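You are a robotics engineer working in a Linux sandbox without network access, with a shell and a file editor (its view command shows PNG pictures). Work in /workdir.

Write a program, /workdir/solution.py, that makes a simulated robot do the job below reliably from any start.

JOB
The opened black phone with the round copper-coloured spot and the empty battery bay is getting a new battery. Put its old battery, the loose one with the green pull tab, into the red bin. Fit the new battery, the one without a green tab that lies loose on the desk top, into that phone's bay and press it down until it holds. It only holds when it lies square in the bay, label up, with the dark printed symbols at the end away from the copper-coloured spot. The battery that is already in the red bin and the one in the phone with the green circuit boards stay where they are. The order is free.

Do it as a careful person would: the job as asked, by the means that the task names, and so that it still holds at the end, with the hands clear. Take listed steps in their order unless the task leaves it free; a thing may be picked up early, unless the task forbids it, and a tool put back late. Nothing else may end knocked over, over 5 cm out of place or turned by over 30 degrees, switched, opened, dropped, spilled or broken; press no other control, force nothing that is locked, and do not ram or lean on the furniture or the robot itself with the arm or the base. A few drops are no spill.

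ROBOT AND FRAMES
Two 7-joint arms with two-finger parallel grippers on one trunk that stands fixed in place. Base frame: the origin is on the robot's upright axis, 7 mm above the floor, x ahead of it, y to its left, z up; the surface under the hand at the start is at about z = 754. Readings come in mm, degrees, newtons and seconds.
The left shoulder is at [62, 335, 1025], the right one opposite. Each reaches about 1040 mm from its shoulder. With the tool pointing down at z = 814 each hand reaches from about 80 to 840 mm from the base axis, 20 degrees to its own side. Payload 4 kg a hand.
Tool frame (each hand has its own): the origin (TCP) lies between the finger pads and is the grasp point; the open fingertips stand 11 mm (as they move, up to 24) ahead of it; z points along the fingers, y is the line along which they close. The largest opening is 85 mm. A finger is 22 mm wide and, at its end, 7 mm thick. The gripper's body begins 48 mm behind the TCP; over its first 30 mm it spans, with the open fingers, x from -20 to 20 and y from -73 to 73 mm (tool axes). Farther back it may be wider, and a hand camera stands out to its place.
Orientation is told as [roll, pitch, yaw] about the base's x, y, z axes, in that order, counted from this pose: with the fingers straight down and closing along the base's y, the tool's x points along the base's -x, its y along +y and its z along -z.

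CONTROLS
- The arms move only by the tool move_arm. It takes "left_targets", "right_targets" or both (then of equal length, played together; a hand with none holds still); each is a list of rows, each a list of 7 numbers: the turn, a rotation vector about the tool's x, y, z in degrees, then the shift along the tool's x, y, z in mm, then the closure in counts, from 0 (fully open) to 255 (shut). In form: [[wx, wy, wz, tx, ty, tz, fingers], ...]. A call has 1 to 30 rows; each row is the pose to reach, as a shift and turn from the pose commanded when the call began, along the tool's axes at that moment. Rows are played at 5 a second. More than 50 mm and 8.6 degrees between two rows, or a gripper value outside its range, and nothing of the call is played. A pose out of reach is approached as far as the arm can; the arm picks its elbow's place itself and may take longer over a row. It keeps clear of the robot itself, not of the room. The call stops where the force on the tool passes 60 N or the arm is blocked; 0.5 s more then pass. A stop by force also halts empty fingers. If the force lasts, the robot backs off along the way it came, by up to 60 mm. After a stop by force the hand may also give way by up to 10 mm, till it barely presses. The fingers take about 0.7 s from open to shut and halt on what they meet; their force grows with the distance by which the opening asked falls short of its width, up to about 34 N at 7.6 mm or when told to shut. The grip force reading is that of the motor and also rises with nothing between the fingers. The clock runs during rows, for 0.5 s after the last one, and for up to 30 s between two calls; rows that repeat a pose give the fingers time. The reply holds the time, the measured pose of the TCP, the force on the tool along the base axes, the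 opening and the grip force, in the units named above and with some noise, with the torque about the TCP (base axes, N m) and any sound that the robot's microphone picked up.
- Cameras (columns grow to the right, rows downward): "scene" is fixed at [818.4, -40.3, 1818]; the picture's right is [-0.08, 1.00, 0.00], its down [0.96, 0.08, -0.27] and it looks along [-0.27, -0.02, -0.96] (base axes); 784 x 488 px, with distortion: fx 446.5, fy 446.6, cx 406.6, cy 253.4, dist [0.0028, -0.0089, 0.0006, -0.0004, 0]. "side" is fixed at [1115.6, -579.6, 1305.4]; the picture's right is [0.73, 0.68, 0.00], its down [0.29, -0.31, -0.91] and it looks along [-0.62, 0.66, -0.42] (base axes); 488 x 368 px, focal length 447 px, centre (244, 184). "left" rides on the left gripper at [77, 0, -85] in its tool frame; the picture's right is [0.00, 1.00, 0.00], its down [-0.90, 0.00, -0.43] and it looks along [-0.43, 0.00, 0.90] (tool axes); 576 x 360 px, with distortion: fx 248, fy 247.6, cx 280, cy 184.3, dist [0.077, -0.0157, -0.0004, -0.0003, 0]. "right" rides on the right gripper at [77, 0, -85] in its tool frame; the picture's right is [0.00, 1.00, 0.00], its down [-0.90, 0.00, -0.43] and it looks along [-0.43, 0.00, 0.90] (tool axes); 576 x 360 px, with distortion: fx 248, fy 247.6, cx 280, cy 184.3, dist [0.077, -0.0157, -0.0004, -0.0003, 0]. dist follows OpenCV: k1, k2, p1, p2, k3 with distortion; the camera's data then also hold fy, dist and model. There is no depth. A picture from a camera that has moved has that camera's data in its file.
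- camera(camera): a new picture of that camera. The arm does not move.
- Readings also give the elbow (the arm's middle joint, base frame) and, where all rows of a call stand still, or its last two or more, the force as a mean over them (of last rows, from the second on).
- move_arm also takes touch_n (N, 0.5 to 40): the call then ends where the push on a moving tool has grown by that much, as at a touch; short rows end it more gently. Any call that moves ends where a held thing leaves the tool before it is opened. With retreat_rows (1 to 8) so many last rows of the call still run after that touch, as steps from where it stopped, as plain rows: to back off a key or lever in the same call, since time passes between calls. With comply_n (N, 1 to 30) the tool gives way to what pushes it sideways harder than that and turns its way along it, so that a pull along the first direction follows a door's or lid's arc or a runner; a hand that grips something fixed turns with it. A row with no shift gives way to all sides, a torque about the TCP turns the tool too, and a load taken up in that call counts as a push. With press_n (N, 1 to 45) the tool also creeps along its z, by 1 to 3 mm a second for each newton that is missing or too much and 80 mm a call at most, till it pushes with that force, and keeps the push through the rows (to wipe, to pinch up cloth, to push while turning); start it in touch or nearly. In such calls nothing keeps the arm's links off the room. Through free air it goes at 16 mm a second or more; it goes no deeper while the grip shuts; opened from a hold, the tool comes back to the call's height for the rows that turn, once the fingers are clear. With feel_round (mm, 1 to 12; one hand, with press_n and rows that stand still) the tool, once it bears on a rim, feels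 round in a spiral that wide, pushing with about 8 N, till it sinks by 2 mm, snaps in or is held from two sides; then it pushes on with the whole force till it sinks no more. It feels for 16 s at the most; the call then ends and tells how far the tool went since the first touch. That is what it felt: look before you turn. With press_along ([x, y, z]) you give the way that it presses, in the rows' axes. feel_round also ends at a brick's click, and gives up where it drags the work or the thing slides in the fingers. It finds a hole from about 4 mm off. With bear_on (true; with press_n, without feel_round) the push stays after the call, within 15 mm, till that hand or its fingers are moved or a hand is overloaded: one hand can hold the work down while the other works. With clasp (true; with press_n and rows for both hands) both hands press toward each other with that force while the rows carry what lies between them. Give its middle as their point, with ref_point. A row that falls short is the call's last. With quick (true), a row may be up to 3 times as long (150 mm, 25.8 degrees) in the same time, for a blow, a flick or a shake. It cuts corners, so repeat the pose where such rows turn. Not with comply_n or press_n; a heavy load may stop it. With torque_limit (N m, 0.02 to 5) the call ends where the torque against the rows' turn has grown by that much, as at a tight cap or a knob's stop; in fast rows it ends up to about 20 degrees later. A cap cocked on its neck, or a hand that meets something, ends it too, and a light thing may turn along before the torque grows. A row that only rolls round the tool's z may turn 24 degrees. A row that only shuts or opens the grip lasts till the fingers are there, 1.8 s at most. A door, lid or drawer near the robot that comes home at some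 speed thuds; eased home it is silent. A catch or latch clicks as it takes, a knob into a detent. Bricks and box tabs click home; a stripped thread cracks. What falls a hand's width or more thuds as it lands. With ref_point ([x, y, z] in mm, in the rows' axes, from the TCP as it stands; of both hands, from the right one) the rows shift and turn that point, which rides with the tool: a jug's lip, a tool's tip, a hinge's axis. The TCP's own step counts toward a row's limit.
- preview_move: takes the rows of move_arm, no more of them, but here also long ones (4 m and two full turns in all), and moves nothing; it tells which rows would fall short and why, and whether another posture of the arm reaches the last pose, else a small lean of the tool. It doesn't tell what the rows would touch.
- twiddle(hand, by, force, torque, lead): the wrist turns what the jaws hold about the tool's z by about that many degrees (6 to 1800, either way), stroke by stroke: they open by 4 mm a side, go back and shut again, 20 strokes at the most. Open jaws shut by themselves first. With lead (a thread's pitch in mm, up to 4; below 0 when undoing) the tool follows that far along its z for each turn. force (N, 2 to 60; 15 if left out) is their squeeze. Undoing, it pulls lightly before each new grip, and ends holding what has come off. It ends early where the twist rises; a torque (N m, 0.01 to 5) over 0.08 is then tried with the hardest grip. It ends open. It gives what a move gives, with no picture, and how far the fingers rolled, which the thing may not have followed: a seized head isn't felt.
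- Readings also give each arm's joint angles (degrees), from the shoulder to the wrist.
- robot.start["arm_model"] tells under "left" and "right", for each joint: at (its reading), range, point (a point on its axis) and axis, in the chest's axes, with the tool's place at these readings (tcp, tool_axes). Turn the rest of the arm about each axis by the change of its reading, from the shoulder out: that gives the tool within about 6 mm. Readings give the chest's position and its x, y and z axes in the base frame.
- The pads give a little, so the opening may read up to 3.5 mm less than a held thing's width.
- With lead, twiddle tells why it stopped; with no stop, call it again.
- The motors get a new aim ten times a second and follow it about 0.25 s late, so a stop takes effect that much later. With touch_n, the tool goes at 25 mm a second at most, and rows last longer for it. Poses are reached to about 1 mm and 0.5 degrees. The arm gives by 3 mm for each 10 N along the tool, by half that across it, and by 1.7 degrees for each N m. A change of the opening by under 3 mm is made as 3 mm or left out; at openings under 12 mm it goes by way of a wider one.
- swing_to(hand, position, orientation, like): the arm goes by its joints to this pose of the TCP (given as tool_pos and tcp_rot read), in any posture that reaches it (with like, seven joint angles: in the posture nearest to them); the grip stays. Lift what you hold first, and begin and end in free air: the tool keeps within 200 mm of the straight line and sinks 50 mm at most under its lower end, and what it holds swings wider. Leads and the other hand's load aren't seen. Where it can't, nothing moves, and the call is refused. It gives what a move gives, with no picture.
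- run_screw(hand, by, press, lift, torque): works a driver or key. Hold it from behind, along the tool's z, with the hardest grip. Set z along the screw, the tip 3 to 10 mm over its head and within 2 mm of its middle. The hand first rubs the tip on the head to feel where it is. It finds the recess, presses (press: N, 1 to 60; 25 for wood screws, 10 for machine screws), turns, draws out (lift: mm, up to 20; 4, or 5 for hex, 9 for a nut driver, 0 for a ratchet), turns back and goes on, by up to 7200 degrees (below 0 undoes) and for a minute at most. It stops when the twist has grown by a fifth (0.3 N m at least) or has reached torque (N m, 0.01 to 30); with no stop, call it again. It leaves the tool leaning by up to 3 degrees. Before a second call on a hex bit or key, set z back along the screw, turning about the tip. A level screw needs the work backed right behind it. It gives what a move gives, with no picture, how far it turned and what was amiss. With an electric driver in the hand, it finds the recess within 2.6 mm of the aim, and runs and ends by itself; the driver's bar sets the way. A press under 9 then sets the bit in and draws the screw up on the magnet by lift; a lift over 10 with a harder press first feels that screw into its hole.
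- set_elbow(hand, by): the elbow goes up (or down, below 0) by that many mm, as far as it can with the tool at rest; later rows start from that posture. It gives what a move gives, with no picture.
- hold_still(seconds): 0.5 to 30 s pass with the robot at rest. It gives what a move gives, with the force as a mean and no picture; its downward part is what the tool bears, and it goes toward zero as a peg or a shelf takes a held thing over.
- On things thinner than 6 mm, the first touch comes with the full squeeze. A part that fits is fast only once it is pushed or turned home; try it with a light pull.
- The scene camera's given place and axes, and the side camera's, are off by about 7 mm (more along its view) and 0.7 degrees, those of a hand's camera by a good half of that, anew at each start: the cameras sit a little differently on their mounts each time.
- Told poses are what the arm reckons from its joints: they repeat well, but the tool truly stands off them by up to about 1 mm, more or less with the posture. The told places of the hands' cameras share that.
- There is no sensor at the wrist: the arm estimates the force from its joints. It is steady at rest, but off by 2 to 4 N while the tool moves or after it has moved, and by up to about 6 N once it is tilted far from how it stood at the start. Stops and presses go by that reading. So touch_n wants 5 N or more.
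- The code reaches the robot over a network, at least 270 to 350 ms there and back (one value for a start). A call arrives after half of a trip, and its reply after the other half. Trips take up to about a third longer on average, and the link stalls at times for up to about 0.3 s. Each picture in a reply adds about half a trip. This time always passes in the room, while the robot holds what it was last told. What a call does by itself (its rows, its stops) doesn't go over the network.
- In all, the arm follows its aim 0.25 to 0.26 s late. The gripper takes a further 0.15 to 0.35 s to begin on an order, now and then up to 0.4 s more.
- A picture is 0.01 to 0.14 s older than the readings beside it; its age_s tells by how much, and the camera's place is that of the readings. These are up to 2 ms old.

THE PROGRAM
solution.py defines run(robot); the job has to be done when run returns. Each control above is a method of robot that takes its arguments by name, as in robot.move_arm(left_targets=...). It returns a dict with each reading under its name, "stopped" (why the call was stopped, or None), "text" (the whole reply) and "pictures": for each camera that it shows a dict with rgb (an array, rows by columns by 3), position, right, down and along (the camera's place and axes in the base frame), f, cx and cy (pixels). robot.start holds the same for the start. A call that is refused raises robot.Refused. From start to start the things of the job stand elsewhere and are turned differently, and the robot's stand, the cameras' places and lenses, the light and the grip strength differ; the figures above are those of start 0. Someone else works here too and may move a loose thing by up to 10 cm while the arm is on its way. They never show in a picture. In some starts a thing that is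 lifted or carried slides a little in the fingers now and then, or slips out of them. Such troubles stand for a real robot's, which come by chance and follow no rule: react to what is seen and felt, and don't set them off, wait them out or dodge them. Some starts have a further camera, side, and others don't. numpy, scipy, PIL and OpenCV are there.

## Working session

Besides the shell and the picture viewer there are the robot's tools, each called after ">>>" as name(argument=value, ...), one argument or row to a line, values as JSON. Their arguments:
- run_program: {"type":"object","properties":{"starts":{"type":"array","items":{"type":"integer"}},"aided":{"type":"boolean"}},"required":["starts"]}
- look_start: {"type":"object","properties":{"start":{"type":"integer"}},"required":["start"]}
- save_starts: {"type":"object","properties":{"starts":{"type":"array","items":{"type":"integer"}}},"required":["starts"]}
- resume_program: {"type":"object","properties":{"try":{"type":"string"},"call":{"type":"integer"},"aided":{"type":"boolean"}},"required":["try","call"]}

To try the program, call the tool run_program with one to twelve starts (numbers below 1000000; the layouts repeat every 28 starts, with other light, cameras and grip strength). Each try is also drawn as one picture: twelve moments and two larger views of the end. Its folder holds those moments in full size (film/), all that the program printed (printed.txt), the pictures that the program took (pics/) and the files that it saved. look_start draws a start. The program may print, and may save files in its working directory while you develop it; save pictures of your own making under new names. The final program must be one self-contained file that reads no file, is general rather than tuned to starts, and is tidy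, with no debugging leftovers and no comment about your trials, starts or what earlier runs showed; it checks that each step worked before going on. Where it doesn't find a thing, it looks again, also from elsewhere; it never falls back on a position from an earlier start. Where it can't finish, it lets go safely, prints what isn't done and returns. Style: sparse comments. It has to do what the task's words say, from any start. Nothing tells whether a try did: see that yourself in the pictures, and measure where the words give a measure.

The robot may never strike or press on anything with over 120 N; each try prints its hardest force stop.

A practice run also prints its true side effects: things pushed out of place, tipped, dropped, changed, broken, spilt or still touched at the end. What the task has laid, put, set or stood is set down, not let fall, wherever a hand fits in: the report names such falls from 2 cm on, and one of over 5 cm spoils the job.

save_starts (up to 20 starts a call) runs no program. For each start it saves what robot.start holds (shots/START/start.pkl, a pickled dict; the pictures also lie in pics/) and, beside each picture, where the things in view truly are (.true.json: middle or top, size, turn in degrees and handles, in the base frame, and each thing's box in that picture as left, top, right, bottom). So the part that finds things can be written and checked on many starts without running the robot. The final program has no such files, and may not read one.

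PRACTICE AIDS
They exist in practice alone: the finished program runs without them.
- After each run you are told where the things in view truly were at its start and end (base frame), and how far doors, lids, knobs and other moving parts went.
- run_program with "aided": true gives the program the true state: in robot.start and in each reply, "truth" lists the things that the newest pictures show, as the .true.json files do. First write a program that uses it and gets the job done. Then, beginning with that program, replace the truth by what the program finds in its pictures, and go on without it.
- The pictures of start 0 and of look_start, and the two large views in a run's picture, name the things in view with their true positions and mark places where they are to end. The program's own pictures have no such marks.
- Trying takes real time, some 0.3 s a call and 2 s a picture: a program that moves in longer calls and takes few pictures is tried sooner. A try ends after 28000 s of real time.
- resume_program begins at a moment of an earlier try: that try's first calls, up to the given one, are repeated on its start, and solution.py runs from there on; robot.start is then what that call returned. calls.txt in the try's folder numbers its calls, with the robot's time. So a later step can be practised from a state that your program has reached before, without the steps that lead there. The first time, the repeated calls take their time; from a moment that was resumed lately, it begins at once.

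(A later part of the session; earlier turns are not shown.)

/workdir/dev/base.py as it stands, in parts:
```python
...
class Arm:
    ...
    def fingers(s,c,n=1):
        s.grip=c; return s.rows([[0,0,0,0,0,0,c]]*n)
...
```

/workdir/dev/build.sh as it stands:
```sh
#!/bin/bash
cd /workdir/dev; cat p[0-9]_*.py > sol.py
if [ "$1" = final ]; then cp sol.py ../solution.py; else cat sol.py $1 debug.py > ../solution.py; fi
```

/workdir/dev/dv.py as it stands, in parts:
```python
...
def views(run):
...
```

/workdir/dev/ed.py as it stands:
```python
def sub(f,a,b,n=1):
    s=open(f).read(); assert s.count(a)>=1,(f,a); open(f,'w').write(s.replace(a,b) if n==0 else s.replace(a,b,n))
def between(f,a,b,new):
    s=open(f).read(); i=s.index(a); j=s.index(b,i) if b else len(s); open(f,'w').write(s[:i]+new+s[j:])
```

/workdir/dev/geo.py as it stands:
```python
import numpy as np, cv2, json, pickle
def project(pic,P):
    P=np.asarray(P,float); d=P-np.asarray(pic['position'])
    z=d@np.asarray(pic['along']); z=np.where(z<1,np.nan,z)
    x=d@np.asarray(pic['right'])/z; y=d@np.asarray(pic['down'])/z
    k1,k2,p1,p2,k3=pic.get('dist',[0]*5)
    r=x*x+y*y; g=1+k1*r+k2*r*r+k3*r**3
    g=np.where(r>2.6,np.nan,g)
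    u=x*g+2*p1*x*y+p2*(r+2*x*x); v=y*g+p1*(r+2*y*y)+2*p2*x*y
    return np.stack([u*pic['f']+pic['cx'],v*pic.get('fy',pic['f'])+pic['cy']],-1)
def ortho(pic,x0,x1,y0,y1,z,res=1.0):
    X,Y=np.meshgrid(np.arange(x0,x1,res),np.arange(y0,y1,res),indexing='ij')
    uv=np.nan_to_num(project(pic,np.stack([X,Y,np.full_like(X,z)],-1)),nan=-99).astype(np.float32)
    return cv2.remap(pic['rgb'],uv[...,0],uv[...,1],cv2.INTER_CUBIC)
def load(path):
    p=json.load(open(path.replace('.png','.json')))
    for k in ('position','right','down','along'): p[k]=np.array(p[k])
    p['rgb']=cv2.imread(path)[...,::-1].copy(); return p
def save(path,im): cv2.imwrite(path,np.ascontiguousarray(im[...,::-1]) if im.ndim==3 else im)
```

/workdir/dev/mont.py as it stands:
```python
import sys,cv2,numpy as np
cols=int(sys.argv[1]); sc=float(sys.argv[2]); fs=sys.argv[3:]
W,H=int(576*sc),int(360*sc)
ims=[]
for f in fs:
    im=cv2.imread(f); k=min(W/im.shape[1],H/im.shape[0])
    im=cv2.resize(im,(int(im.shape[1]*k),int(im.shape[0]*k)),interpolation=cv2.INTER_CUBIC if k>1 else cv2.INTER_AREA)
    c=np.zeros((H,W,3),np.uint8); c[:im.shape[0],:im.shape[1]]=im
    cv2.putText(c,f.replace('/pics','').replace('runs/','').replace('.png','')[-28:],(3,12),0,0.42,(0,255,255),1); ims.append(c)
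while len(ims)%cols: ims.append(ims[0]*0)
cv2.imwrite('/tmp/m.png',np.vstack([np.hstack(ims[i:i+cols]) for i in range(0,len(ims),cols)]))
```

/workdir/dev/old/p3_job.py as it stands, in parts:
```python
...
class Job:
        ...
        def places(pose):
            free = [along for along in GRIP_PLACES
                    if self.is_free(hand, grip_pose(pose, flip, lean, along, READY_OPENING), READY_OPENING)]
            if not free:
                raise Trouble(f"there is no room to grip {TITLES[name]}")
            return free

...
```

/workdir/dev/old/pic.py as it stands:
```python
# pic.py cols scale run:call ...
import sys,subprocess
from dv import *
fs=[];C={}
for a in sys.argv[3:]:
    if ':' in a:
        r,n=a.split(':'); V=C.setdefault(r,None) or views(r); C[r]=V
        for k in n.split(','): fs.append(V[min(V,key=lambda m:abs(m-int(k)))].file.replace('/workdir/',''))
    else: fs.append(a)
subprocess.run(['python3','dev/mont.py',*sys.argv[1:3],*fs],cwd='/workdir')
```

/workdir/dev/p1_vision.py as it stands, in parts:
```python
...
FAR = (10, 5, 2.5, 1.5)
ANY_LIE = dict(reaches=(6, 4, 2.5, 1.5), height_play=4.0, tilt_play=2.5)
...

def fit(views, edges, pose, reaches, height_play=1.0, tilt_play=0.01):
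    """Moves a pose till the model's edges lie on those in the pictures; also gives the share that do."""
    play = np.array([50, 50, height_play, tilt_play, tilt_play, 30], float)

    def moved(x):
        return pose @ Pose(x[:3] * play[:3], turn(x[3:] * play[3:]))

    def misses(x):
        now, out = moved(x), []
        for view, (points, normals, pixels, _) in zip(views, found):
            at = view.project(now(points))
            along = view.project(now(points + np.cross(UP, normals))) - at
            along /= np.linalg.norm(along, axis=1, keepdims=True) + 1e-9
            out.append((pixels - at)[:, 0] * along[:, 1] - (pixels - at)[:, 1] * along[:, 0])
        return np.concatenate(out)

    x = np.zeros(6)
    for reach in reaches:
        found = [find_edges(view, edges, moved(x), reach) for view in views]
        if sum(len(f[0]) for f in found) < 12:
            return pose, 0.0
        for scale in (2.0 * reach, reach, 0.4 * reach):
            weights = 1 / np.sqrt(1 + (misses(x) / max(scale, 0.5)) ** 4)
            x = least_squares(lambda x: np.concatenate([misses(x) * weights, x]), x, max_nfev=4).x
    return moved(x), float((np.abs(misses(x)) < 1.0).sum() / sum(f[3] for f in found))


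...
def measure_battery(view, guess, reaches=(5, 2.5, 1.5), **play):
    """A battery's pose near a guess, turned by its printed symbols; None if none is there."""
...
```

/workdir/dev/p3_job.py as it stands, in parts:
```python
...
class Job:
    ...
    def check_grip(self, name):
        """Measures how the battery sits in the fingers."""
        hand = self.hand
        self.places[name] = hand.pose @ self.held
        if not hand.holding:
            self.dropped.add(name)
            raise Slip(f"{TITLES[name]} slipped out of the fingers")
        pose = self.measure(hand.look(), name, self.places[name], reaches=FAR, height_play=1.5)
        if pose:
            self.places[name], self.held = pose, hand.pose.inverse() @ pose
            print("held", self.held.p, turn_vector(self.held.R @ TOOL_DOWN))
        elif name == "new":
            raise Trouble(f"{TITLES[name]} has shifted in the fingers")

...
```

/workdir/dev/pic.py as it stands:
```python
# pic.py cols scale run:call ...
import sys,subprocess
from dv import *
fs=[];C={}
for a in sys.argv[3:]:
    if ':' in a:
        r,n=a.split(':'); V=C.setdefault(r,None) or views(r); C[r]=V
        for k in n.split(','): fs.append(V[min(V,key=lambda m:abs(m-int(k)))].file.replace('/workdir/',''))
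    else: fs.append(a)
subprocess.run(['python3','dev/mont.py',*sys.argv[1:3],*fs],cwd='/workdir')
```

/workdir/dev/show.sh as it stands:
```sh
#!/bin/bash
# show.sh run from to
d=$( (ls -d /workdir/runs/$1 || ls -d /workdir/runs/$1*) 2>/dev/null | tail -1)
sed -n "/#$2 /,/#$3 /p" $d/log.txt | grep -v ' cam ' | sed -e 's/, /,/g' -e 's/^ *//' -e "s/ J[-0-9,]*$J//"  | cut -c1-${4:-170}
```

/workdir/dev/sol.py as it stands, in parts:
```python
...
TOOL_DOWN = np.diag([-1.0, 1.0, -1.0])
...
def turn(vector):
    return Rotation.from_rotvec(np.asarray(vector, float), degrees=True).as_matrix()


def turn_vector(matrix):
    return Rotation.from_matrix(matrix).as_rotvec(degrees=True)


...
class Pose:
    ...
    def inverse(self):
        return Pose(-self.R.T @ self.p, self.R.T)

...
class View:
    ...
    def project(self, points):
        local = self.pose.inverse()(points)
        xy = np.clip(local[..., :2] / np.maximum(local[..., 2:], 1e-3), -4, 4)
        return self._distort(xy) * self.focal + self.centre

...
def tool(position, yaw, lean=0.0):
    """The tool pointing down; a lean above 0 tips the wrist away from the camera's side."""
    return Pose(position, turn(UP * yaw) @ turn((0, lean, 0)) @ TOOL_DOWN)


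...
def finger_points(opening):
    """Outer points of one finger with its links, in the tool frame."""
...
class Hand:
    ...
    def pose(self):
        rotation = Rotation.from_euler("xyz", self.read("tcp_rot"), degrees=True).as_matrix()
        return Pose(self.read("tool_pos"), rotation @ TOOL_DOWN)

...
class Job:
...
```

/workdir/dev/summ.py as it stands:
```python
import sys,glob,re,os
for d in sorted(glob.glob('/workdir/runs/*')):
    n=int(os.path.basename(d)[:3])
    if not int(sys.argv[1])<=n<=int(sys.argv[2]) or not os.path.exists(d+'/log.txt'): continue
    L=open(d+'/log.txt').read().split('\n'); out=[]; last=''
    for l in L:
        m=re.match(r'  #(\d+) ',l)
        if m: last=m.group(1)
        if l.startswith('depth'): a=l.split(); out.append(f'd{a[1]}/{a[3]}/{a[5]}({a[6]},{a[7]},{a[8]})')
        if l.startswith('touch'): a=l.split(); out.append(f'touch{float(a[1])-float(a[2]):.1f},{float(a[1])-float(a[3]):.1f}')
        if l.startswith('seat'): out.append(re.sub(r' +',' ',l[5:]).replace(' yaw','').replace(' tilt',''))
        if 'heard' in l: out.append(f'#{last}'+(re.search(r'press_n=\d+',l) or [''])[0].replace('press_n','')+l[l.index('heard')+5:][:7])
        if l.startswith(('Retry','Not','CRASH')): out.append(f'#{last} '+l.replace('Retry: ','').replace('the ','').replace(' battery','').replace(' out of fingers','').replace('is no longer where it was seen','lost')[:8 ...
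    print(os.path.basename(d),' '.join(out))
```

```bash
cd /workdir/dev && grep calibrate ../runs/020_start19/log.txt | cut -c1-120; ./show.sh 020_start19 29 42 130 | head -24; echo; ./show.sh 020_start19 220 238 130 | grep -v "w 6[59]"; python3 pic.py 3 0.8 020_start19:31,41,221,237,310,345
```

```text
    calibrate (array([-0.44, -0.09,  2.59]), array([0.04, 0.02, 0.1 ]), 758.3219953068691)
    calibrate (array([ 0.91, -1.67,  7.97]), array([-0.13, -0.3 ,  0.57]), 757.5590677307935)
#29 t58.0 l [505.3,235.7,794.2] [-0.3,-0.3,-174.0] F [-0.1,-0.9,0.0] w 85.2 0.1 touch_n=8
measure_battery <[505.12 236.57 759.57] yaw 6.66 tilt 0.6>
#31 t60.3 l [504.6,236.6,788.1] [-0.3,-0.3,-173.5] F [-0.7,-0.3,-0.3] w 85.2 0.1
#32 t61.7 l [504.8,236.5,788.3] [-0.3,-0.3,-173.5] F [-0.6,-0.3,-0.3] w 69.2 0.0
#33 t64.9 l [505.3,235.8,773.9] [0.0,0.1,-173.6] F [-0.9,-3.1,2.5] w 62.0 4.5 touch_n=6.0 stopped in row 12 (left hand): TOUCH
TRUE green-tab battery [506.0,236.0,758.0] -84.0 0
depth 2.4 slope 0.0 side -0.16 180 0 0
#34 t66.5 l [504.8,236.9,774.2] [0.0,0.1,-173.6] F [-0.9,-1.6,-1.4] w 68.8 0.3
#35 t68.1 l [504.8,237.0,776.3] [0.0,0.1,-173.6] F [-0.3,-2.0,-1.9] w 68.8 0.1
#36 t69.6 l [504.8,237.0,776.2] [0.0,0.1,-173.6] F [-0.3,-2.0,-1.9] w 65.6 0.2
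#37 t71.1 l [504.9,236.9,776.5] [0.1,0.1,-173.6] F [-0.4,-2.3,-0.9] w 62.8 0.5
#38 t72.3 l [505.2,236.3,778.3] [0.4,0.1,-173.7] F [-0.4,-1.5,3.3] w 59.6 1.8
#39 t75.0 l [506.3,236.3,780.9] [0.1,0.2,-173.5] F [0.4,-1.6,-0.4] w 51.6 0.0 heard: thud stopped in row 1 (left hand): the held t
TRUE green-tab battery [507.0,236.0,758.0] -84.0 0
#40 t76.4 l [506.4,236.2,780.9] [0.1,0.2,-173.5] F [0.4,-1.5,-0.3] w 68.4 0.1
#41 t78.4 l [506.6,236.3,806.3] [0.1,0.2,-173.5] F [-1.6,-1.5,-0.2] w 68.4 0.0
#42 t80.0 l [505.3,236.4,800.5] [0.1,0.1,-173.5] F [-1.8,-1.7,1.5] w 68.4 0.0

#220 t407.7 r [461.4,38.4,802.4] [-2.6,5.1,76.1] F [1.0,0.1,2.1] w 85.2 0.0 touch_n=8
measure_battery <[461.96  37.21 767.16] yaw 75.98 tilt 5.7>
#222 t409.9 r [460.7,39.6,795.3] [-3.0,4.9,76.1] F [1.4,-0.4,0.8] w 85.2 0.1
depth 0.1 slope 0.06 side -0.25 0 0 0
depth 4.7 slope 0.06 side -0.08 0 0 -20
#229 t424.0 r [456.6,19.0,782.9] [-3.3,4.7,76.1] F [2.0,-0.3,0.5] w 66.0 0.1
#230 t425.7 r [456.6,19.0,783.0] [-3.3,4.7,76.1] F [1.6,-0.4,0.9] w 62.0 1.0
#231 t427.2 r [456.7,19.0,783.2] [-3.3,4.6,76.1] F [1.5,-0.5,1.0] w 62.0 17.6
#232 t428.7 r [456.7,19.1,783.2] [-3.3,4.6,76.1] F [1.2,-0.7,3.1] w 62.0 26.1
measure_battery <[458.55  38.38 766.98] yaw 75.50 tilt 5.9>
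held [-20.4    3.67  14.44] [0.45 0.02 0.6 ]
#234 t431.1 r [457.0,19.3,804.0] [-3.3,4.7,76.1] F [1.4,-0.8,-1.9] w 62.0 25.8
TRUE new battery [462.0,38.0,786.0] -14.0 6
measure_battery <[458.8   38.39 787.76] yaw 75.67 tilt 5.9>
held [-20.23   3.68  14.44] [0.29 0.   0.43]
#236 t434.0 r [392.8,58.1,797.0] [0.3,0.0,66.6] F [0.2,-0.2,-0.4] w 62.0 26.5
TRUE new battery [400.0,77.0,778.0] -23.0 4
measure_battery None
Retry: the new battery has shifted in the fingers
#238 t438.1 r [457.2,18.7,790.4] [-3.2,4.6,76.0] F [1.6,-0.8,1.8] w 62.0 26.1
```

View /tmp/m.png

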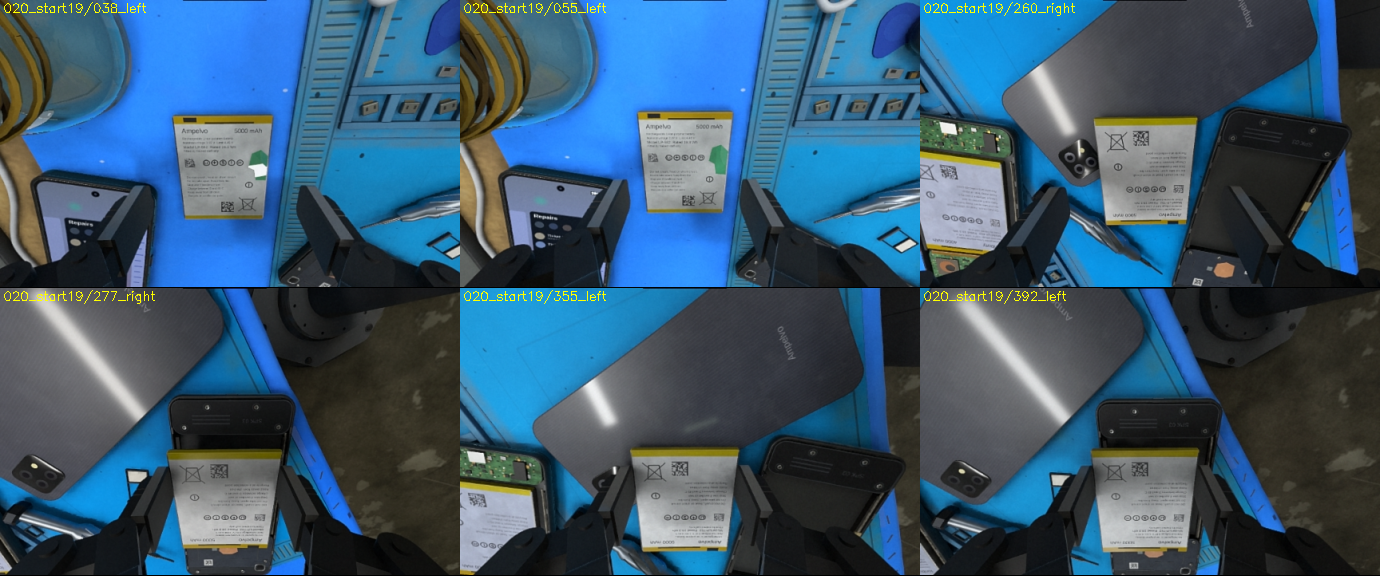

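```bash
cd /workdir/dev && grep -n "^held\|^depth\|^miss" ../runs/020_start19/log.txt | cut -c1-70 | sed -n '8,60p' | tr -s ' ' | paste - - ; grep -h calibrate ../runs/020*/log.txt | sed 's/array//g' | tr -s ' ' | cut -c11-62 | paste - -; cat > t_h.py <<'E'
from dv import *
V=views('020_start19')
ims=[]
for n in (233,235,237,345):
    k=min(V,key=lambda m:abs(m-n)); v=V[k]
    im=cv2.resize(v.rgb,None,fx=2.5,fy=2.5,interpolation=cv2.INTER_CUBIC)
    for s in (-1,1):
        for p in v.project(v.tool(finger_points(v.w)[[0,1,6,7]]*(1,s,1))): cv2.circle(im,tuple(np.round((p+.5)*2.5-.5).astype(int)),3,(255,0,0),-1)
    ims.append(im[430:900,330:1100])
cv2.imwrite('/tmp/m.png',np.vstack([np.hstack(ims[:2]),np.hstack(ims[2:])])[...,::-1])
E
python3 t_h.py
```

```text
179:depth 3.8 slope 0.0 side 0.13 0 0 0	193:held [ 0.18 -0.03 15.28] [ 0.12 -0.23 0.16]
216:depth 3.7 slope 0.0 side -0.13 0 0 0	225:held [ 0.08 -0.12 15.22] [-0.21 -0.05 0.06]
248:depth 3.9 slope 0.0 side 0.24 0 0 0	259:held [ 0.34 -0.19 15.29] [-0.17 -0. 0.17]
267:held [-0.03 0.03 15.38] [-0.23 0.03 0.09]	292:depth 6.5 slope 0.15 side -0.42 0 0 0
304:held [ 0.38 -0.15 14.94] [-0.4 0.23 -0.08]	309:held [ 0.42 -0.34 15.13] [-0.46 0.12 -0.05]
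332:depth 0.1 slope 0.06 side -0.25 0 0 0	336:depth 4.7 slope 0.06 side -0.08 0 0 -20
344:held [-20.4 3.67 14.44] [0.45 0.02 0.6 ]	349:held [-20.23 3.68 14.44] [0.29 0. 0.43]
382:depth 0.3 slope 0.06 side 0.09 0 0 0	387:depth 5.9 slope 0.06 side -0.14 0 0 -20
399:held [-20.17 0.42 14.68] [-0.79 -0.19 0.31]	404:held [-19.93 2.4 14.71] [-0.81 0.11 0.32]
409:held [-20.36 3.9 14.67] [-0.73 -0.16 0.53]	414:held [-20.64 3.83 14.6 ] [-1.04 -0.18 0.2 ]
417:miss <[ 0.26 -0.39 12.79] yaw 0.23 tilt 0.6>	422:held [-20.51 4.14 14.53] [-1.04 -0.04 0.1 ]
425:miss <[2.04 1.09 5.85] yaw -0.26 tilt 0.2>	430:held [-20.4 4.49 14.5 ] [-0.86 -0.08 0.33]
433:miss <[-1.56 -0.08 5.46] yaw -0.43 tilt 0.1>	464:depth 0.3 slope 0.06 side -0.24 0 0 0
469:depth 6.1 slope 0.06 side -0.25 0 0 -20	480:held [-20.14 3.53 14.53] [ 0.5 -0.31 0.23]
503:depth 0.8 slope 0.06 side 0.34 0 0 0	507:depth 6.1 slope 0.06 side -0.54 0 0 -20
520:held [-20.16 1.08 14.41] [ 0.11 -0.34 -0.11]	525:held [-20.24 3.43 14.4 ] [ 0.16 -0.39 -0.07]
530:held [-19.87 5.52 14.16] [-0.43 -0.26 -0.8 ]	535:held [-20.64 0.29 14.15] [-0.07 -0.48 -0.32]
538:miss <[ 0.14 -7.83 12.89] yaw 0.14 tilt 0.2>	543:held [-20.36 1.44 14.2 ] [-0.01 -0.25 -0.25]
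546:miss <[-0.9 0.74 5.83] yaw -0.46 tilt 0.6>	550:held [-20.32 3.62 14.19] [ 0.12 -0.24 -0.15]
553:miss <[-0.86 2.82 5.94] yaw -0.55 tilt 0.6>	558:held [-20.2 3.5 14.16] [-0.07 -0.38 -0.36]
561:miss <[0.48 0.8 4.56] yaw -0.34 tilt 0.5>	566:held [-20.21 3.73 14.15] [ 0.18 -0.32 -0.13]
569:miss <[0.25 0.11 4.66] yaw -0.52 tilt 0.5>	
 (([-0.3 , 1.02, 7.38]), ([-0.4 , -0.01, -0.38]), 76	 (([ 0.94, -0.45, 1.15]), ([0.36, 0.08, 0.42]), 766.
 (([-1.22, 1.67, 4.88]), ([-0.01, -0.53, 0.48]), 754	 (([-0.23, -1.66, -2.48]), ([ 0.19, 0.13, -0.07]), 7
 (([-0.44, -0.09, 2.59]), ([0.04, 0.02, 0.1 ]), 758.	 (([ 0.91, -1.67, 7.97]), ([-0.13, -0.3 , 0.57]), 75
 (([ 0.55, 1.11, -0.69]), ([-0.09, 0.47, -0.32]), 76	 (([ 1.36, -4.21, -1.57]), ([ 0.07, -0.03, -0.32]), 
 (([-1.46, 2.79, 2.23]), ([ 0.27, 0.16, -0.3 ]), 756	 (([ 0.78, 0.46, -3.08]), ([ 0.15, -0.1 , 0.41]), 75
 (([-5.64, -2.07, -3.26]), ([0.07, 0.25, 0.34]), 767	 (([-0.75, -1.42, -7.56]), ([-0.07, 0.39, -0.2 ]), 7
 (([ 4.22, -1.69, -4.55]), ([-0.13, 0.06, -0.27]), 7	 (([ 5.42, -4.09, 10. ]), ([-0.49, 0.03, 0.21]), 770
 (([ 1.22, 3.74, -0.25]), ([-0.19, -0.2 , -0.29]), 7	 (([ 3.98, 1.59, -2.21]), ([-0.06, -0.34, 0.24]), 76
 (([-1.08, -0.06, 0.34]), ([-0.25, -0.25, 0.09]), 76	 (([-4.11, 0.27, -4.49]), ([-0.41, 0.04, -0.09]), 76
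 (([-2.09, 1.32, 8.11]), ([0.22, 0.39, 0.03]), 759.9	 (([-0.6 , 0.43, -1.61]), ([-0.13, 0.48, -0.11]), 76
 (([3.86, 1.57, 1.68]), ([-0.21, 0.24, 0.06]), 764.7	 (([-2.09, 1.47, -1.2 ]), ([-0.09, -0.05, 0.03]), 76
```

View /tmp/m.png

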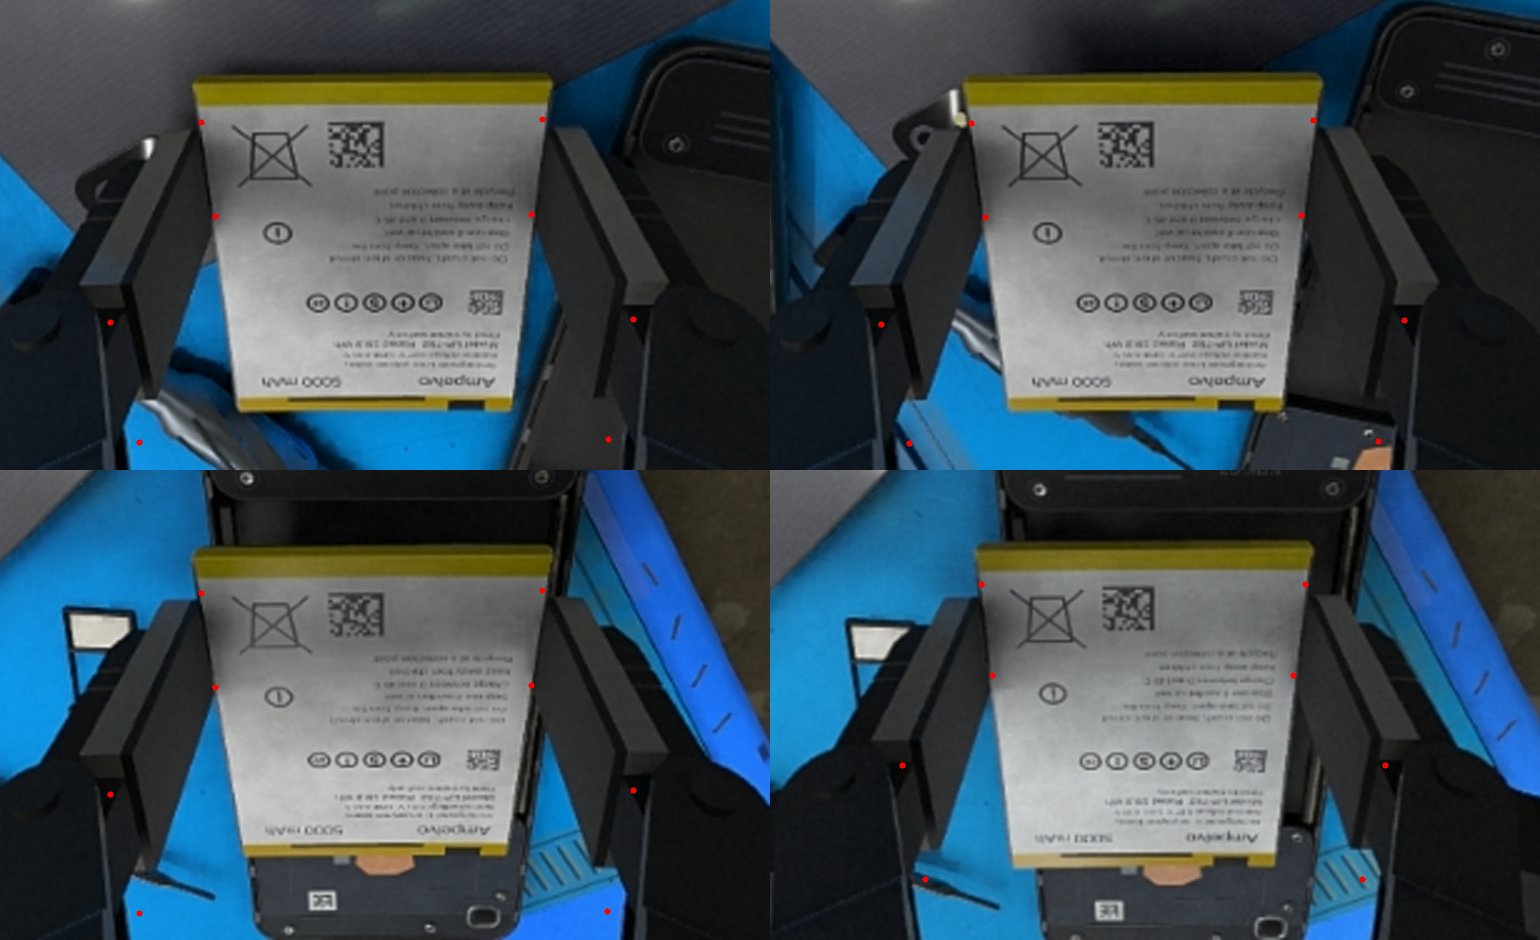

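```bash
cd /workdir/dev && python3 - <<'E'
from ed import *
sub('p1_vision.py','height_play=1.0, tilt_play=0.01):','side_play=50.0, height_play=1.0, tilt_play=0.01):')
sub('p1_vision.py','np.array([50, 50, height_play','np.array([50, side_play, height_play')
sub('p3_job.py','''        """Measures how the battery sits in the fingers."""
        hand = self.hand
        self.places[name] = hand.pose @ self.held
''','''        """Measures how the battery sits in the fingers, which keep it in the middle between them."""
        hand = self.hand
        self.places[name] = hand.pose @ Pose(self.held.p * (1, 0, 1), self.held.R)
''')
sub('p3_job.py','reaches=FAR, height_play=1.5)','reaches=FAR, side_play=0.1, height_play=1.5)')
sub('p3_job.py','< 2.3:','< 2.8:')
E
./build.sh; cat > t_h.py <<'E'
from dv import *
import re,sys,os
from multiprocessing import Pool
def one(d):
    run=os.path.basename(d); V=views(run); n=None; out=[]; first=None
    for l in open(d+'/log.txt'):
        m=re.match(r'  #(\d+) cam',l)
        if m: n=int(m.group(1))
        if l.startswith('depth'): first=None
        m=re.match(r'held \[(.*?)\] \[(.*?)\]',l)
        if m: held=Pose(np.array(m.group(1).split(),float)*(1,0,1),turn(np.array(m.group(2).split(),float))@TOOL_DOWN)
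        if m or 'has shifted' in l:
            v=V[n]; res=[]
            for dx,dz,pitch in ((0,0,0),(6,-1.5,0),(-6,0,5),(0,0,-8)):
                p=measure_battery(v,v.tool@Pose((dx,0,dz))@held@Pose(R=turn((0,pitch,0))),**(ANY_LIE|dict(reaches=FAR,side_play=0.1,height_play=1.5)))
                if p: q=v.tool.inverse()@p; res.append([*(q.p-held.p),*turn_vector(q.R@held.R.T)])
                else: res.append([np.nan]*6)
            out.append((run,n,np.array(res)))
    return out
R=sum(Pool(4).map(one,sorted(glob.glob('/workdir/runs/01[589]*')+glob.glob('/workdir/runs/020*'))),[])
A=np.array([r[2] for r in R]); print(len(A),'none',np.isnan(A[:,:,0]).sum(0)); print(np.nanstd(A,0)); print(np.nanmax(np.abs(A),0))
for r in R:
    if not np.all(np.abs(r[2])<1.2): print(r[0],r[1],np.abs(r[2]).max(1))
E
python3 t_h.py | head -40
```

```text
284 none [0 0 0 0]
[[0.09 0.06 0.1  0.33 0.32 0.35]
 [0.35 0.07 0.37 0.32 0.41 0.35]
 [0.47 0.07 0.52 0.33 0.48 0.35]
 [0.32 0.06 0.4  0.33 0.35 0.34]]
[[1.22 0.32 1.1  1.88 5.1  2.02]
 [2.43 0.41 1.37 1.84 5.81 1.97]
 [2.6  0.23 2.24 1.96 5.91 2.08]
 [1.18 0.34 2.27 1.85 4.44 1.98]]
015_start2 54 [1.84 1.26 2.68 1.36]
015_start2 95 [0.26 1.01 2.2  1.27]
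015_start2 97 [0.25 0.99 2.24 1.27]
015_start2 99 [0.03 1.01 2.19 1.25]
015_start2 101 [0.01 1.02 2.18 1.25]
015_start2 104 [0.01 1.02 2.17 1.25]
015_start2 107 [0.02 1.01 2.19 1.25]
015_start2 110 [0.06 1.02 2.18 1.25]
015_start2 232 [1.53 1.48 1.6  1.5 ]
015_start2 234 [2.02 1.97 2.08 1.98]
020_start19 233 [0.17 1.33 1.66 1.36]
020_start19 235 [0.03 1.33 1.66 1.36]
020_start19 237 [5.1  5.81 5.91 4.44]
020_start19 267 [0.09 1.35 1.61 1.34]
020_start19 269 [0.07 1.33 1.64 1.35]
020_start19 271 [0.34 1.34 1.61 1.35]
020_start19 273 [0.07 1.34 1.6  1.35]
020_start19 276 [0.11 1.34 1.62 1.35]
020_start19 279 [0.16 1.34 1.62 1.35]
020_start19 282 [0.39 1.54 1.79 1.42]
020_start19 310 [0.03 1.36 1.6  1.35]
020_start19 339 [0.12 1.36 1.59 1.34]
020_start19 341 [0.21 1.37 1.58 1.34]
020_start19 343 [0.38 1.36 1.6  1.33]
020_start19 345 [0.02 1.37 1.57 1.33]
020_start19 348 [0.12 1.35 1.59 1.34]
020_start19 351 [0.24 1.35 1.6  1.33]
020_start19 354 [0.04 1.36 1.58 1.33]
020_start19 357 [0.28 1.36 1.59 1.33]
020_start20 45 [1.26 1.31 1.21 1.26]
020_start24 169 [1.26 1.28 1.28 1.23]
```

```bash
cd /workdir/dev && ./show.sh 011_start9 36 40 120 | grep "TRUE green\|^#"; ./show.sh 011_start12 62 66 120 | grep "TRUE green\|^#"; grep -h "TRUE.*battery \[" ../runs/01[01]*/log.txt | awk '$NF>20' | sort | uniq -c | sort -rn | head; grep -l "" ../runs/01[01]*/log.txt | while read f; do awk -v f=$f '/TRUE.*battery \[/ && $NF>20 {print f; exit}' $f; done
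```

```text
#36 t63.6 l [486.3,171.5,937.4] [-0.1,-0.2,4.7] F [-0.6,-1.6,-3.8] w 61.9 31.6 j4,7 94.0 147.2
TRUE green-tab battery [486.0,171.0,920.0] -85.0 0
TRUE green-tab battery [486.0,172.0,920.0] -85.0 0
#38 t68.5 l [702.6,20.3,932.8] [0.1,14.5,118.1] F [0.0,-1.3,-0.7] w 51.3 0.0 j4,7 43.4 45.0 stopped in row 18 (left hand
TRUE green-tab battery [646.0,10.0,775.0] 82.0 177
#39 t70.1 l [702.6,19.9,932.6] [0.0,14.6,118.0] F [0.4,-0.6,-0.7] w 85.1 0.1 j4,7 43.5 45.1
TRUE green-tab battery [647.0,10.0,769.0] 81.0 168
#40 t72.7 l [770.4,-27.2,957.2] [0.4,21.1,153.8] F [-0.1,-1.0,-0.9] w 85.1 0.1 j4,7 25.2 3.8
#62 t103.9 l [546.5,170.3,939.7] [-0.2,-0.1,0.4] F [-0.2,-0.1,-1.4] w 62.0 28.0 j4,7 81.8 152.5
TRUE green-tab battery [546.0,169.0,922.0] -90.0 3
TRUE green-tab battery [546.0,170.0,922.0] -90.0 3
#64 t106.4 l [591.7,127.5,939.2] [0.0,4.6,26.9] F [-1.9,0.5,0.1] w 51.2 0.0 j4,7 63.3 129.1 heard: thud stopped in row 6
TRUE green-tab battery [588.0,144.0,765.0] -88.0 4
#65 t108.0 l [591.7,127.5,939.3] [-0.1,4.6,26.8] F [-1.5,0.1,0.2] w 85.2 0.0 j4,7 63.4 129.2
#66 t109.1 l [591.7,127.5,939.3] [-0.1,4.6,26.8] F [-1.5,0.0,0.0] w 85.2 0.0 j4,7 63.4 129.2
      1       TRUE green-tab battery [819.0, -44.0, 924.0] 59.0 27
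      1       TRUE green-tab battery [819.0, -44.0, 923.0] 59.0 27
      1       TRUE green-tab battery [799.0, -4.0, 923.0] 60.0 21
      1       TRUE green-tab battery [799.0, -4.0, 922.0] 60.0 21
      1       TRUE green-tab battery [799.0, -13.0, 924.0] 62.0 21
      1       TRUE green-tab battery [799.0, -12.0, 798.0] 62.0 21
      1       TRUE green-tab battery [788.0, -114.0, 921.0] 56.0 27
      1       TRUE green-tab battery [787.0, -114.0, 921.0] 56.0 27
      1       TRUE green-tab battery [785.0, -41.0, 913.0] 59.0 21
      1       TRUE green-tab battery [784.0, -41.0, 787.0] 59.0 21
../runs/010_start1/log.txt
../runs/010_start4/log.txt
../runs/010_start5/log.txt
../runs/010_start6/log.txt
../runs/011_start11/log.txt
../runs/011_start9/log.txt
```

```bash
cd /workdir/dev && cat > x4.py <<'E'


_init = Job.__init__
def _init2(self, robot):
    _init(self, robot)
    self.dropped.add('old'); self.places['old'] = Pose((*self.hands[0].pose.p[:2], 770))
Job.__init__ = _init2
Job.fit_new_battery = lambda self: None
E
./build.sh x4.py
```

```text
(no output)
```

>>> resume_program(
  try="011_start9",
  call=39,
  aided=true,
)

```text
start 9: the program ran to its end; ended at 461 s after 169 calls; force stops 0; side effects: none; picture: runs/021_start9/film.png
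truly, at the start (base frame, mm): green-tab battery middle [486.0, 171.0, 760.0], turned -85.0 degrees; red battery bin middle [819.0, -13.0, 822.0], turned -86.0 degrees; opened black phone middle [380.0, 29.0, 763.0], turned -25.0 degrees; spirit bottle cap middle [558.0, 264.0, 863.0], turned -85.0 degrees; glass spirit bottle middle [558.0, 264.0, 811.0], turned -85.0 degrees; needle cap middle [517.0, -246.0, 875.0], turned -85.0 degrees; cased phone middle [394.0, 267.0, 762.0], turned -97.0 degrees; green battery pull tab middle [496.0, 148.0, 763.0], turned to 7.9 degrees (shut 0.0, open 150.0); board cover middle [403.0, 78.0, 766.0], turned -25.0 degrees; white phone plug middle [315.0, 319.0, 760.0], turned 98.0 degrees; grey phone case middle [393.0, 375.0, 762.0], turned -80.0 degrees; precision screwdriver middle [480.0, 18.0, 766.0], turned -57.0 degrees; computer mouse middle [533.0, 363.0, 773.0], turned -57.0 degrees; grey back shell middle [421.0, -88.0, 764.0], turned -73.0 degrees; right mouse button middle [565.0, 369.0, 777.0], slid to -0.0 (shut 0.0, open 1.0); SIM tray middle [433.0, -11.0, 761.0], turned -30.0 degrees
truly, at the end (base frame, mm): green-tab battery middle [642.0, 13.0, 771.0], turned 85.0 degrees; red battery bin middle [819.0, -13.0, 822.0], turned -86.0 degrees; opened black phone middle [380.0, 29.0, 763.0], turned -25.0 degrees; needle cap middle [517.0, -246.0, 875.0], turned -85.0 degrees; spirit bottle cap middle [558.0, 264.0, 863.0], turned -85.0 degrees; needle bottle middle [517.0, -246.0, 812.0], turned -85.0 degrees; glass spirit bottle middle [558.0, 264.0, 811.0], turned -85.0 degrees; heat plate middle [513.0, -504.0, 799.0], turned -85.0 degrees; glue tube middle [407.0, -358.0, 765.0], turned -88.0 degrees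; grey phone case middle [393.0, 375.0, 762.0], turned -80.0 degrees; left mouse button middle [552.0, 389.0, 777.0], slid to -0.0 (shut 0.0, open 1.0); computer mouse middle [533.0, 363.0, 773.0], turned -57.0 degrees; mouse wheel middle [558.0, 379.0, 776.0], turned to -0.0 degrees (shut 0.0, open 360.0); orange toothbrush middle [475.0, -279.0, 770.0], turned 93.0 degrees; right mouse button middle [565.0, 369.0, 777.0], slid to -0.0 (shut 0.0, open 1.0); blue opening pick middle [481.0, -302.0, 761.0], turned 115.0 degrees
truly, parts that move: green battery pull tab turns from 0 (shut) to 150 (open) degrees: 7.9 at the start, 7.5 to 8 on the way, 8 at the end; right mouse button slides from 0 (shut) to 1 (open) mm: -0 at the start, -0 to -0 on the way, -0 at the end; tweezer leg turns from 0 (shut) to 4 (open) degrees: -0 at the start, -0 to -0 on the way, -0 at the end; left mouse button slides from 0 (shut) to 1 (open) mm: -0 at the start, -0 to -0 on the way, -0 at the end; precision screwdriver swivel cap turns from 0 (shut) to 360 (open) degrees: -0 at the start, -0 to -0 on the way, -0 at the end; pad Enter key slides from 0 (shut) to 2 (open) mm: -0 at the start, -0 to -0 on the way, -0 at the end; pad dot key slides from 0 (shut) to 2 (open) mm: -0 at the start, -0 to -0 on the way, -0 at the end; pad plus key slides from 0 (shut) to 2 (open) mm: -0 at the start, -0 to -0 on the way, -0 at the end
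Retry: the old battery was not found
Retry: the old battery slipped out of the fingers
Retry: the old battery is no longer where it was seen
Retry: the old battery is no longer where it was seen
Retry: the old battery is no longer where it was seen
Retry: the old battery is no longer where it was seen
Retry: the old battery is no longer where it was seen
Not done: the old battery is not in the bin: the old battery is no longer where it was seen
```

>>> resume_program(
  try="011_start12",
  call=65,
  aided=true,
)

```text
start 12: the program ran to its end; ended at 220 s after 58 calls; force stops 0; side effects: none; picture: runs/022_start12/film.png
truly, at the start (base frame, mm): green-tab battery middle [548.0, 184.0, 762.0], turned -93.0 degrees; red battery bin middle [851.0, -44.0, 825.0], turned -94.0 degrees; opened black phone middle [423.0, 58.0, 766.0], turned -33.0 degrees; spirit bottle cap middle [632.0, 266.0, 865.0], turned -93.0 degrees; board cover middle [453.0, 104.0, 769.0], turned -33.0 degrees; cased phone middle [469.0, 292.0, 765.0], turned -105.0 degrees; green battery pull tab middle [554.0, 160.0, 766.0], turned to 7.9 degrees (shut 0.0, open 150.0); needle cap middle [520.0, -233.0, 878.0], turned -93.0 degrees; glass spirit bottle middle [632.0, 266.0, 814.0], turned -93.0 degrees; speaker cover middle [385.0, 1.0, 769.0], turned -33.0 degrees; precision screwdriver middle [520.0, 34.0, 769.0], turned -65.0 degrees; SIM tray middle [470.0, 11.0, 764.0], turned -38.0 degrees; white phone plug middle [399.0, 355.0, 763.0], turned 90.0 degrees; SIM card middle [464.0, 4.0, 763.0], turned -38.0 degrees; grey phone case middle [484.0, 400.0, 765.0], turned -88.0 degrees; precision screwdriver swivel cap middle [545.0, -21.0, 770.0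], turned to -0.0 degrees (shut 0.0, open 360.0)
truly, at the end (base frame, mm): green-tab battery middle [825.0, -63.0, 771.0], turned -128.0 degrees; red battery bin middle [851.0, -44.0, 825.0], turned -94.0 degrees; opened black phone middle [423.0, 58.0, 766.0], turned -33.0 degrees; needle cap middle [520.0, -233.0, 878.0], turned -93.0 degrees; spirit bottle cap middle [632.0, 266.0, 865.0], turned -93.0 degrees; heat plate middle [480.0, -488.0, 802.0], turned -93.0 degrees; needle bottle middle [520.0, -233.0, 814.0], turned -93.0 degrees; grey phone case middle [484.0, 400.0, 765.0], turned -88.0 degrees; glue tube middle [395.0, -328.0, 767.0], turned -96.0 degrees; white phone plug middle [399.0, 355.0, 763.0], turned 90.0 degrees; heat plate dial middle [364.0, -493.0, 798.0], turned to 0.0 degrees (shut 0.0, open 240.0); cased phone middle [469.0, 292.0, 765.0], turned -105.0 degrees; orange toothbrush middle [474.0, -260.0, 773.0], turned 85.0 degrees; blue opening pick middle [476.0, -283.0, 763.0], turned 107.0 degrees; wipe sachet middle [402.0, -278.0, 764.0], turned -92.0 degrees; blue opening pick middle [536.0, -338.0, 761.0], turned -53.0 degrees
truly, parts that move: green battery pull tab turns from 0 (shut) to 150 (open) degrees: 7.9 at the start, 4.3 to 7.9 on the way, 4.5 at the end; precision screwdriver swivel cap turns from 0 (shut) to 360 (open) degrees: -0 at the start, -0 to -0 on the way, -0 at the end; tweezer leg turns from 0 (shut) to 4 (open) degrees: -0 at the start, -0 to -0 on the way, -0 at the end; lamp boom turns from 0 (shut) to 100 (open) degrees: 100 at the start, 100 to 100 on the way, 100 at the end; heat plate dial turns from 0 (shut) to 240 (open) degrees: 0 at the start, 0 to 0 on the way, 0 at the end; right mouse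 button slides from 0 (shut) to 1 (open) mm: -0 at the start, -0 to -0 on the way, -0 at the end; left mouse button slides from 0 (shut) to 1 (open) mm: -0 at the start, -0 to -0 on the way, -0 at the end; mouse wheel turns from 0 (shut) to 360 (open) degrees: -0 at the start, -0 to -0 on the way, -0 at the end
```

```bash
cd /workdir/dev && python3 summ.py 21 22; grep -h "find_backs" ../runs/021*/log.txt | cut -c1-220 | head
```

```text
021_start9 #56 old was not found; #79 old was not found; d8.0/0.09/-0.38(180,16,0) #104: thud  #104 old slipped; #118 old lost; #131 old lost; #143 old lost; #155 old lost; #167 old lost; #168 Not done: old is not in bin: old lost;
022_start12 d4.8/0.06/0.09(180,0,0)
    find_backs []
    find_backs [<[646.19  10.63 765.04] yaw -8.76 tilt 4.7>]
    find_backs []
    find_backs []
    find_backs []
    find_backs [<[645.86  10.3  764.59] yaw -8.63 tilt 1.9>]
    find_backs [<[637.44   6.77 758.34] yaw -3.86 tilt 5.1>]
    find_backs []
    find_backs [<[639.44  10.45 765.68] yaw -6.07 tilt 3.4>]
    find_backs [<[645.66  10.39 764.79] yaw -8.68 tilt 1.8>]
```

```bash
cd /workdir/dev && ./show.sh 021_start9 84 119 125 | grep -v "find_batt\|w 6[5-9]\|^depth" | cut -c1-110; python3 pic.py 3 0.8 021_start9:24,26,28,92,116,118
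```

```text
#84 t283.8 l [449.1,359.3,1100.4] [0.2,-0.1,90.1] F [-0.6,-1.5,-1.1] w 85.1 0.1
#86 t288.9 l [644.6,9.9,956.3] [0.1,2.8,171.2] F [-1.7,-1.0,-1.5] w 85.1 0.1
#87 t290.6 l [644.2,10.3,917.0] [0.2,2.8,171.1] F [-2.0,0.4,-1.3] w 85.1 0.0
measure_back <[646.45  10.59 770.69] yaw -7.63 tilt 7.4>
#89 t295.5 l [645.4,11.5,844.3] [0.8,2.4,172.7] F [0.5,-1.5,-1.7] w 85.1 0.0 touch_n=8
measure_back <[646.22   9.96 770.11] yaw -8.02 tilt 11.3>
#91 t299.1 l [645.1,9.4,807.8] [-0.7,4.3,171.8] F [-0.1,-2.1,-3.0] w 85.1 0.0 touch_n=8
measure_back <[646.47   9.65 770.97] yaw -7.77 tilt 14.2>
#93 t301.6 l [647.7,6.7,802.2] [-5.3,2.6,171.1] F [0.4,0.0,-3.4] w 85.1 0.0
#100 t314.0 l [644.5,8.1,788.4] [-5.3,2.6,170.6] F [-1.8,-0.6,-2.1] w 62.3 0.2
TRUE green-tab battery [647.0,9.0,769.0] 82.0 168
#101 t315.5 l [644.5,8.1,788.6] [-5.3,2.6,170.6] F [-1.4,-0.7,-1.9] w 61.9 18.2
#102 t317.1 l [644.5,8.1,788.7] [-5.3,2.6,171.0] F [-1.6,-0.5,-0.7] w 61.9 31.4
measure_back None
#104 t319.9 l [645.1,7.9,815.4] [-5.3,2.6,171.1] F [-1.3,-2.3,-1.5] w 51.3 0.0 heard: thud stopped in row 6 (l
TRUE green-tab battery [642.0,13.0,771.0] 85.0 167
Retry: the old battery slipped out of the fingers
#107 t326.0 l [645.6,8.5,941.0] [-5.3,2.6,171.1] F [-1.6,-0.8,-3.7] w 85.1 0.0
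#108 t327.8 l [607.7,15.5,956.5] [0.1,0.1,171.1] F [1.0,-3.0,-1.7] w 85.1 0.1
find_backs []
#110 t332.0 l [518.0,15.2,956.7] [0.1,0.1,171.1] F [-0.4,-0.6,-2.2] w 85.1 0.0
find_backs []
#112 t336.6 l [587.8,95.7,955.4] [0.1,0.0,171.1] F [-0.9,-1.7,-3.0] w 85.1 0.0
find_backs [<[636.94   9.99 756.97] yaw -0.92 tilt 3.6>]
#114 t341.9 l [587.8,-64.9,955.9] [0.1,0.0,171.1] F [-0.6,0.4,-3.4] w 85.1 0.0
find_backs [<[640.56  14.57 768.13] yaw -6.26 tilt 5.6>]
#116 t347.0 l [642.1,14.1,955.6] [-4.5,-2.9,174.2] F [-1.4,1.3,-2.8] w 85.1 0.0
#117 t348.7 l [640.6,12.9,920.2] [-4.5,-2.9,174.2] F [-1.2,-0.8,-3.2] w 85.1 0.0
measure_back None
Retry: the old battery is no longer where it was seen
#119 t351.4 l [640.6,12.5,941.6] [-4.5,-2.9,174.2] F [-1.5,-1.5,-3.1] w 85.1 0.0
```

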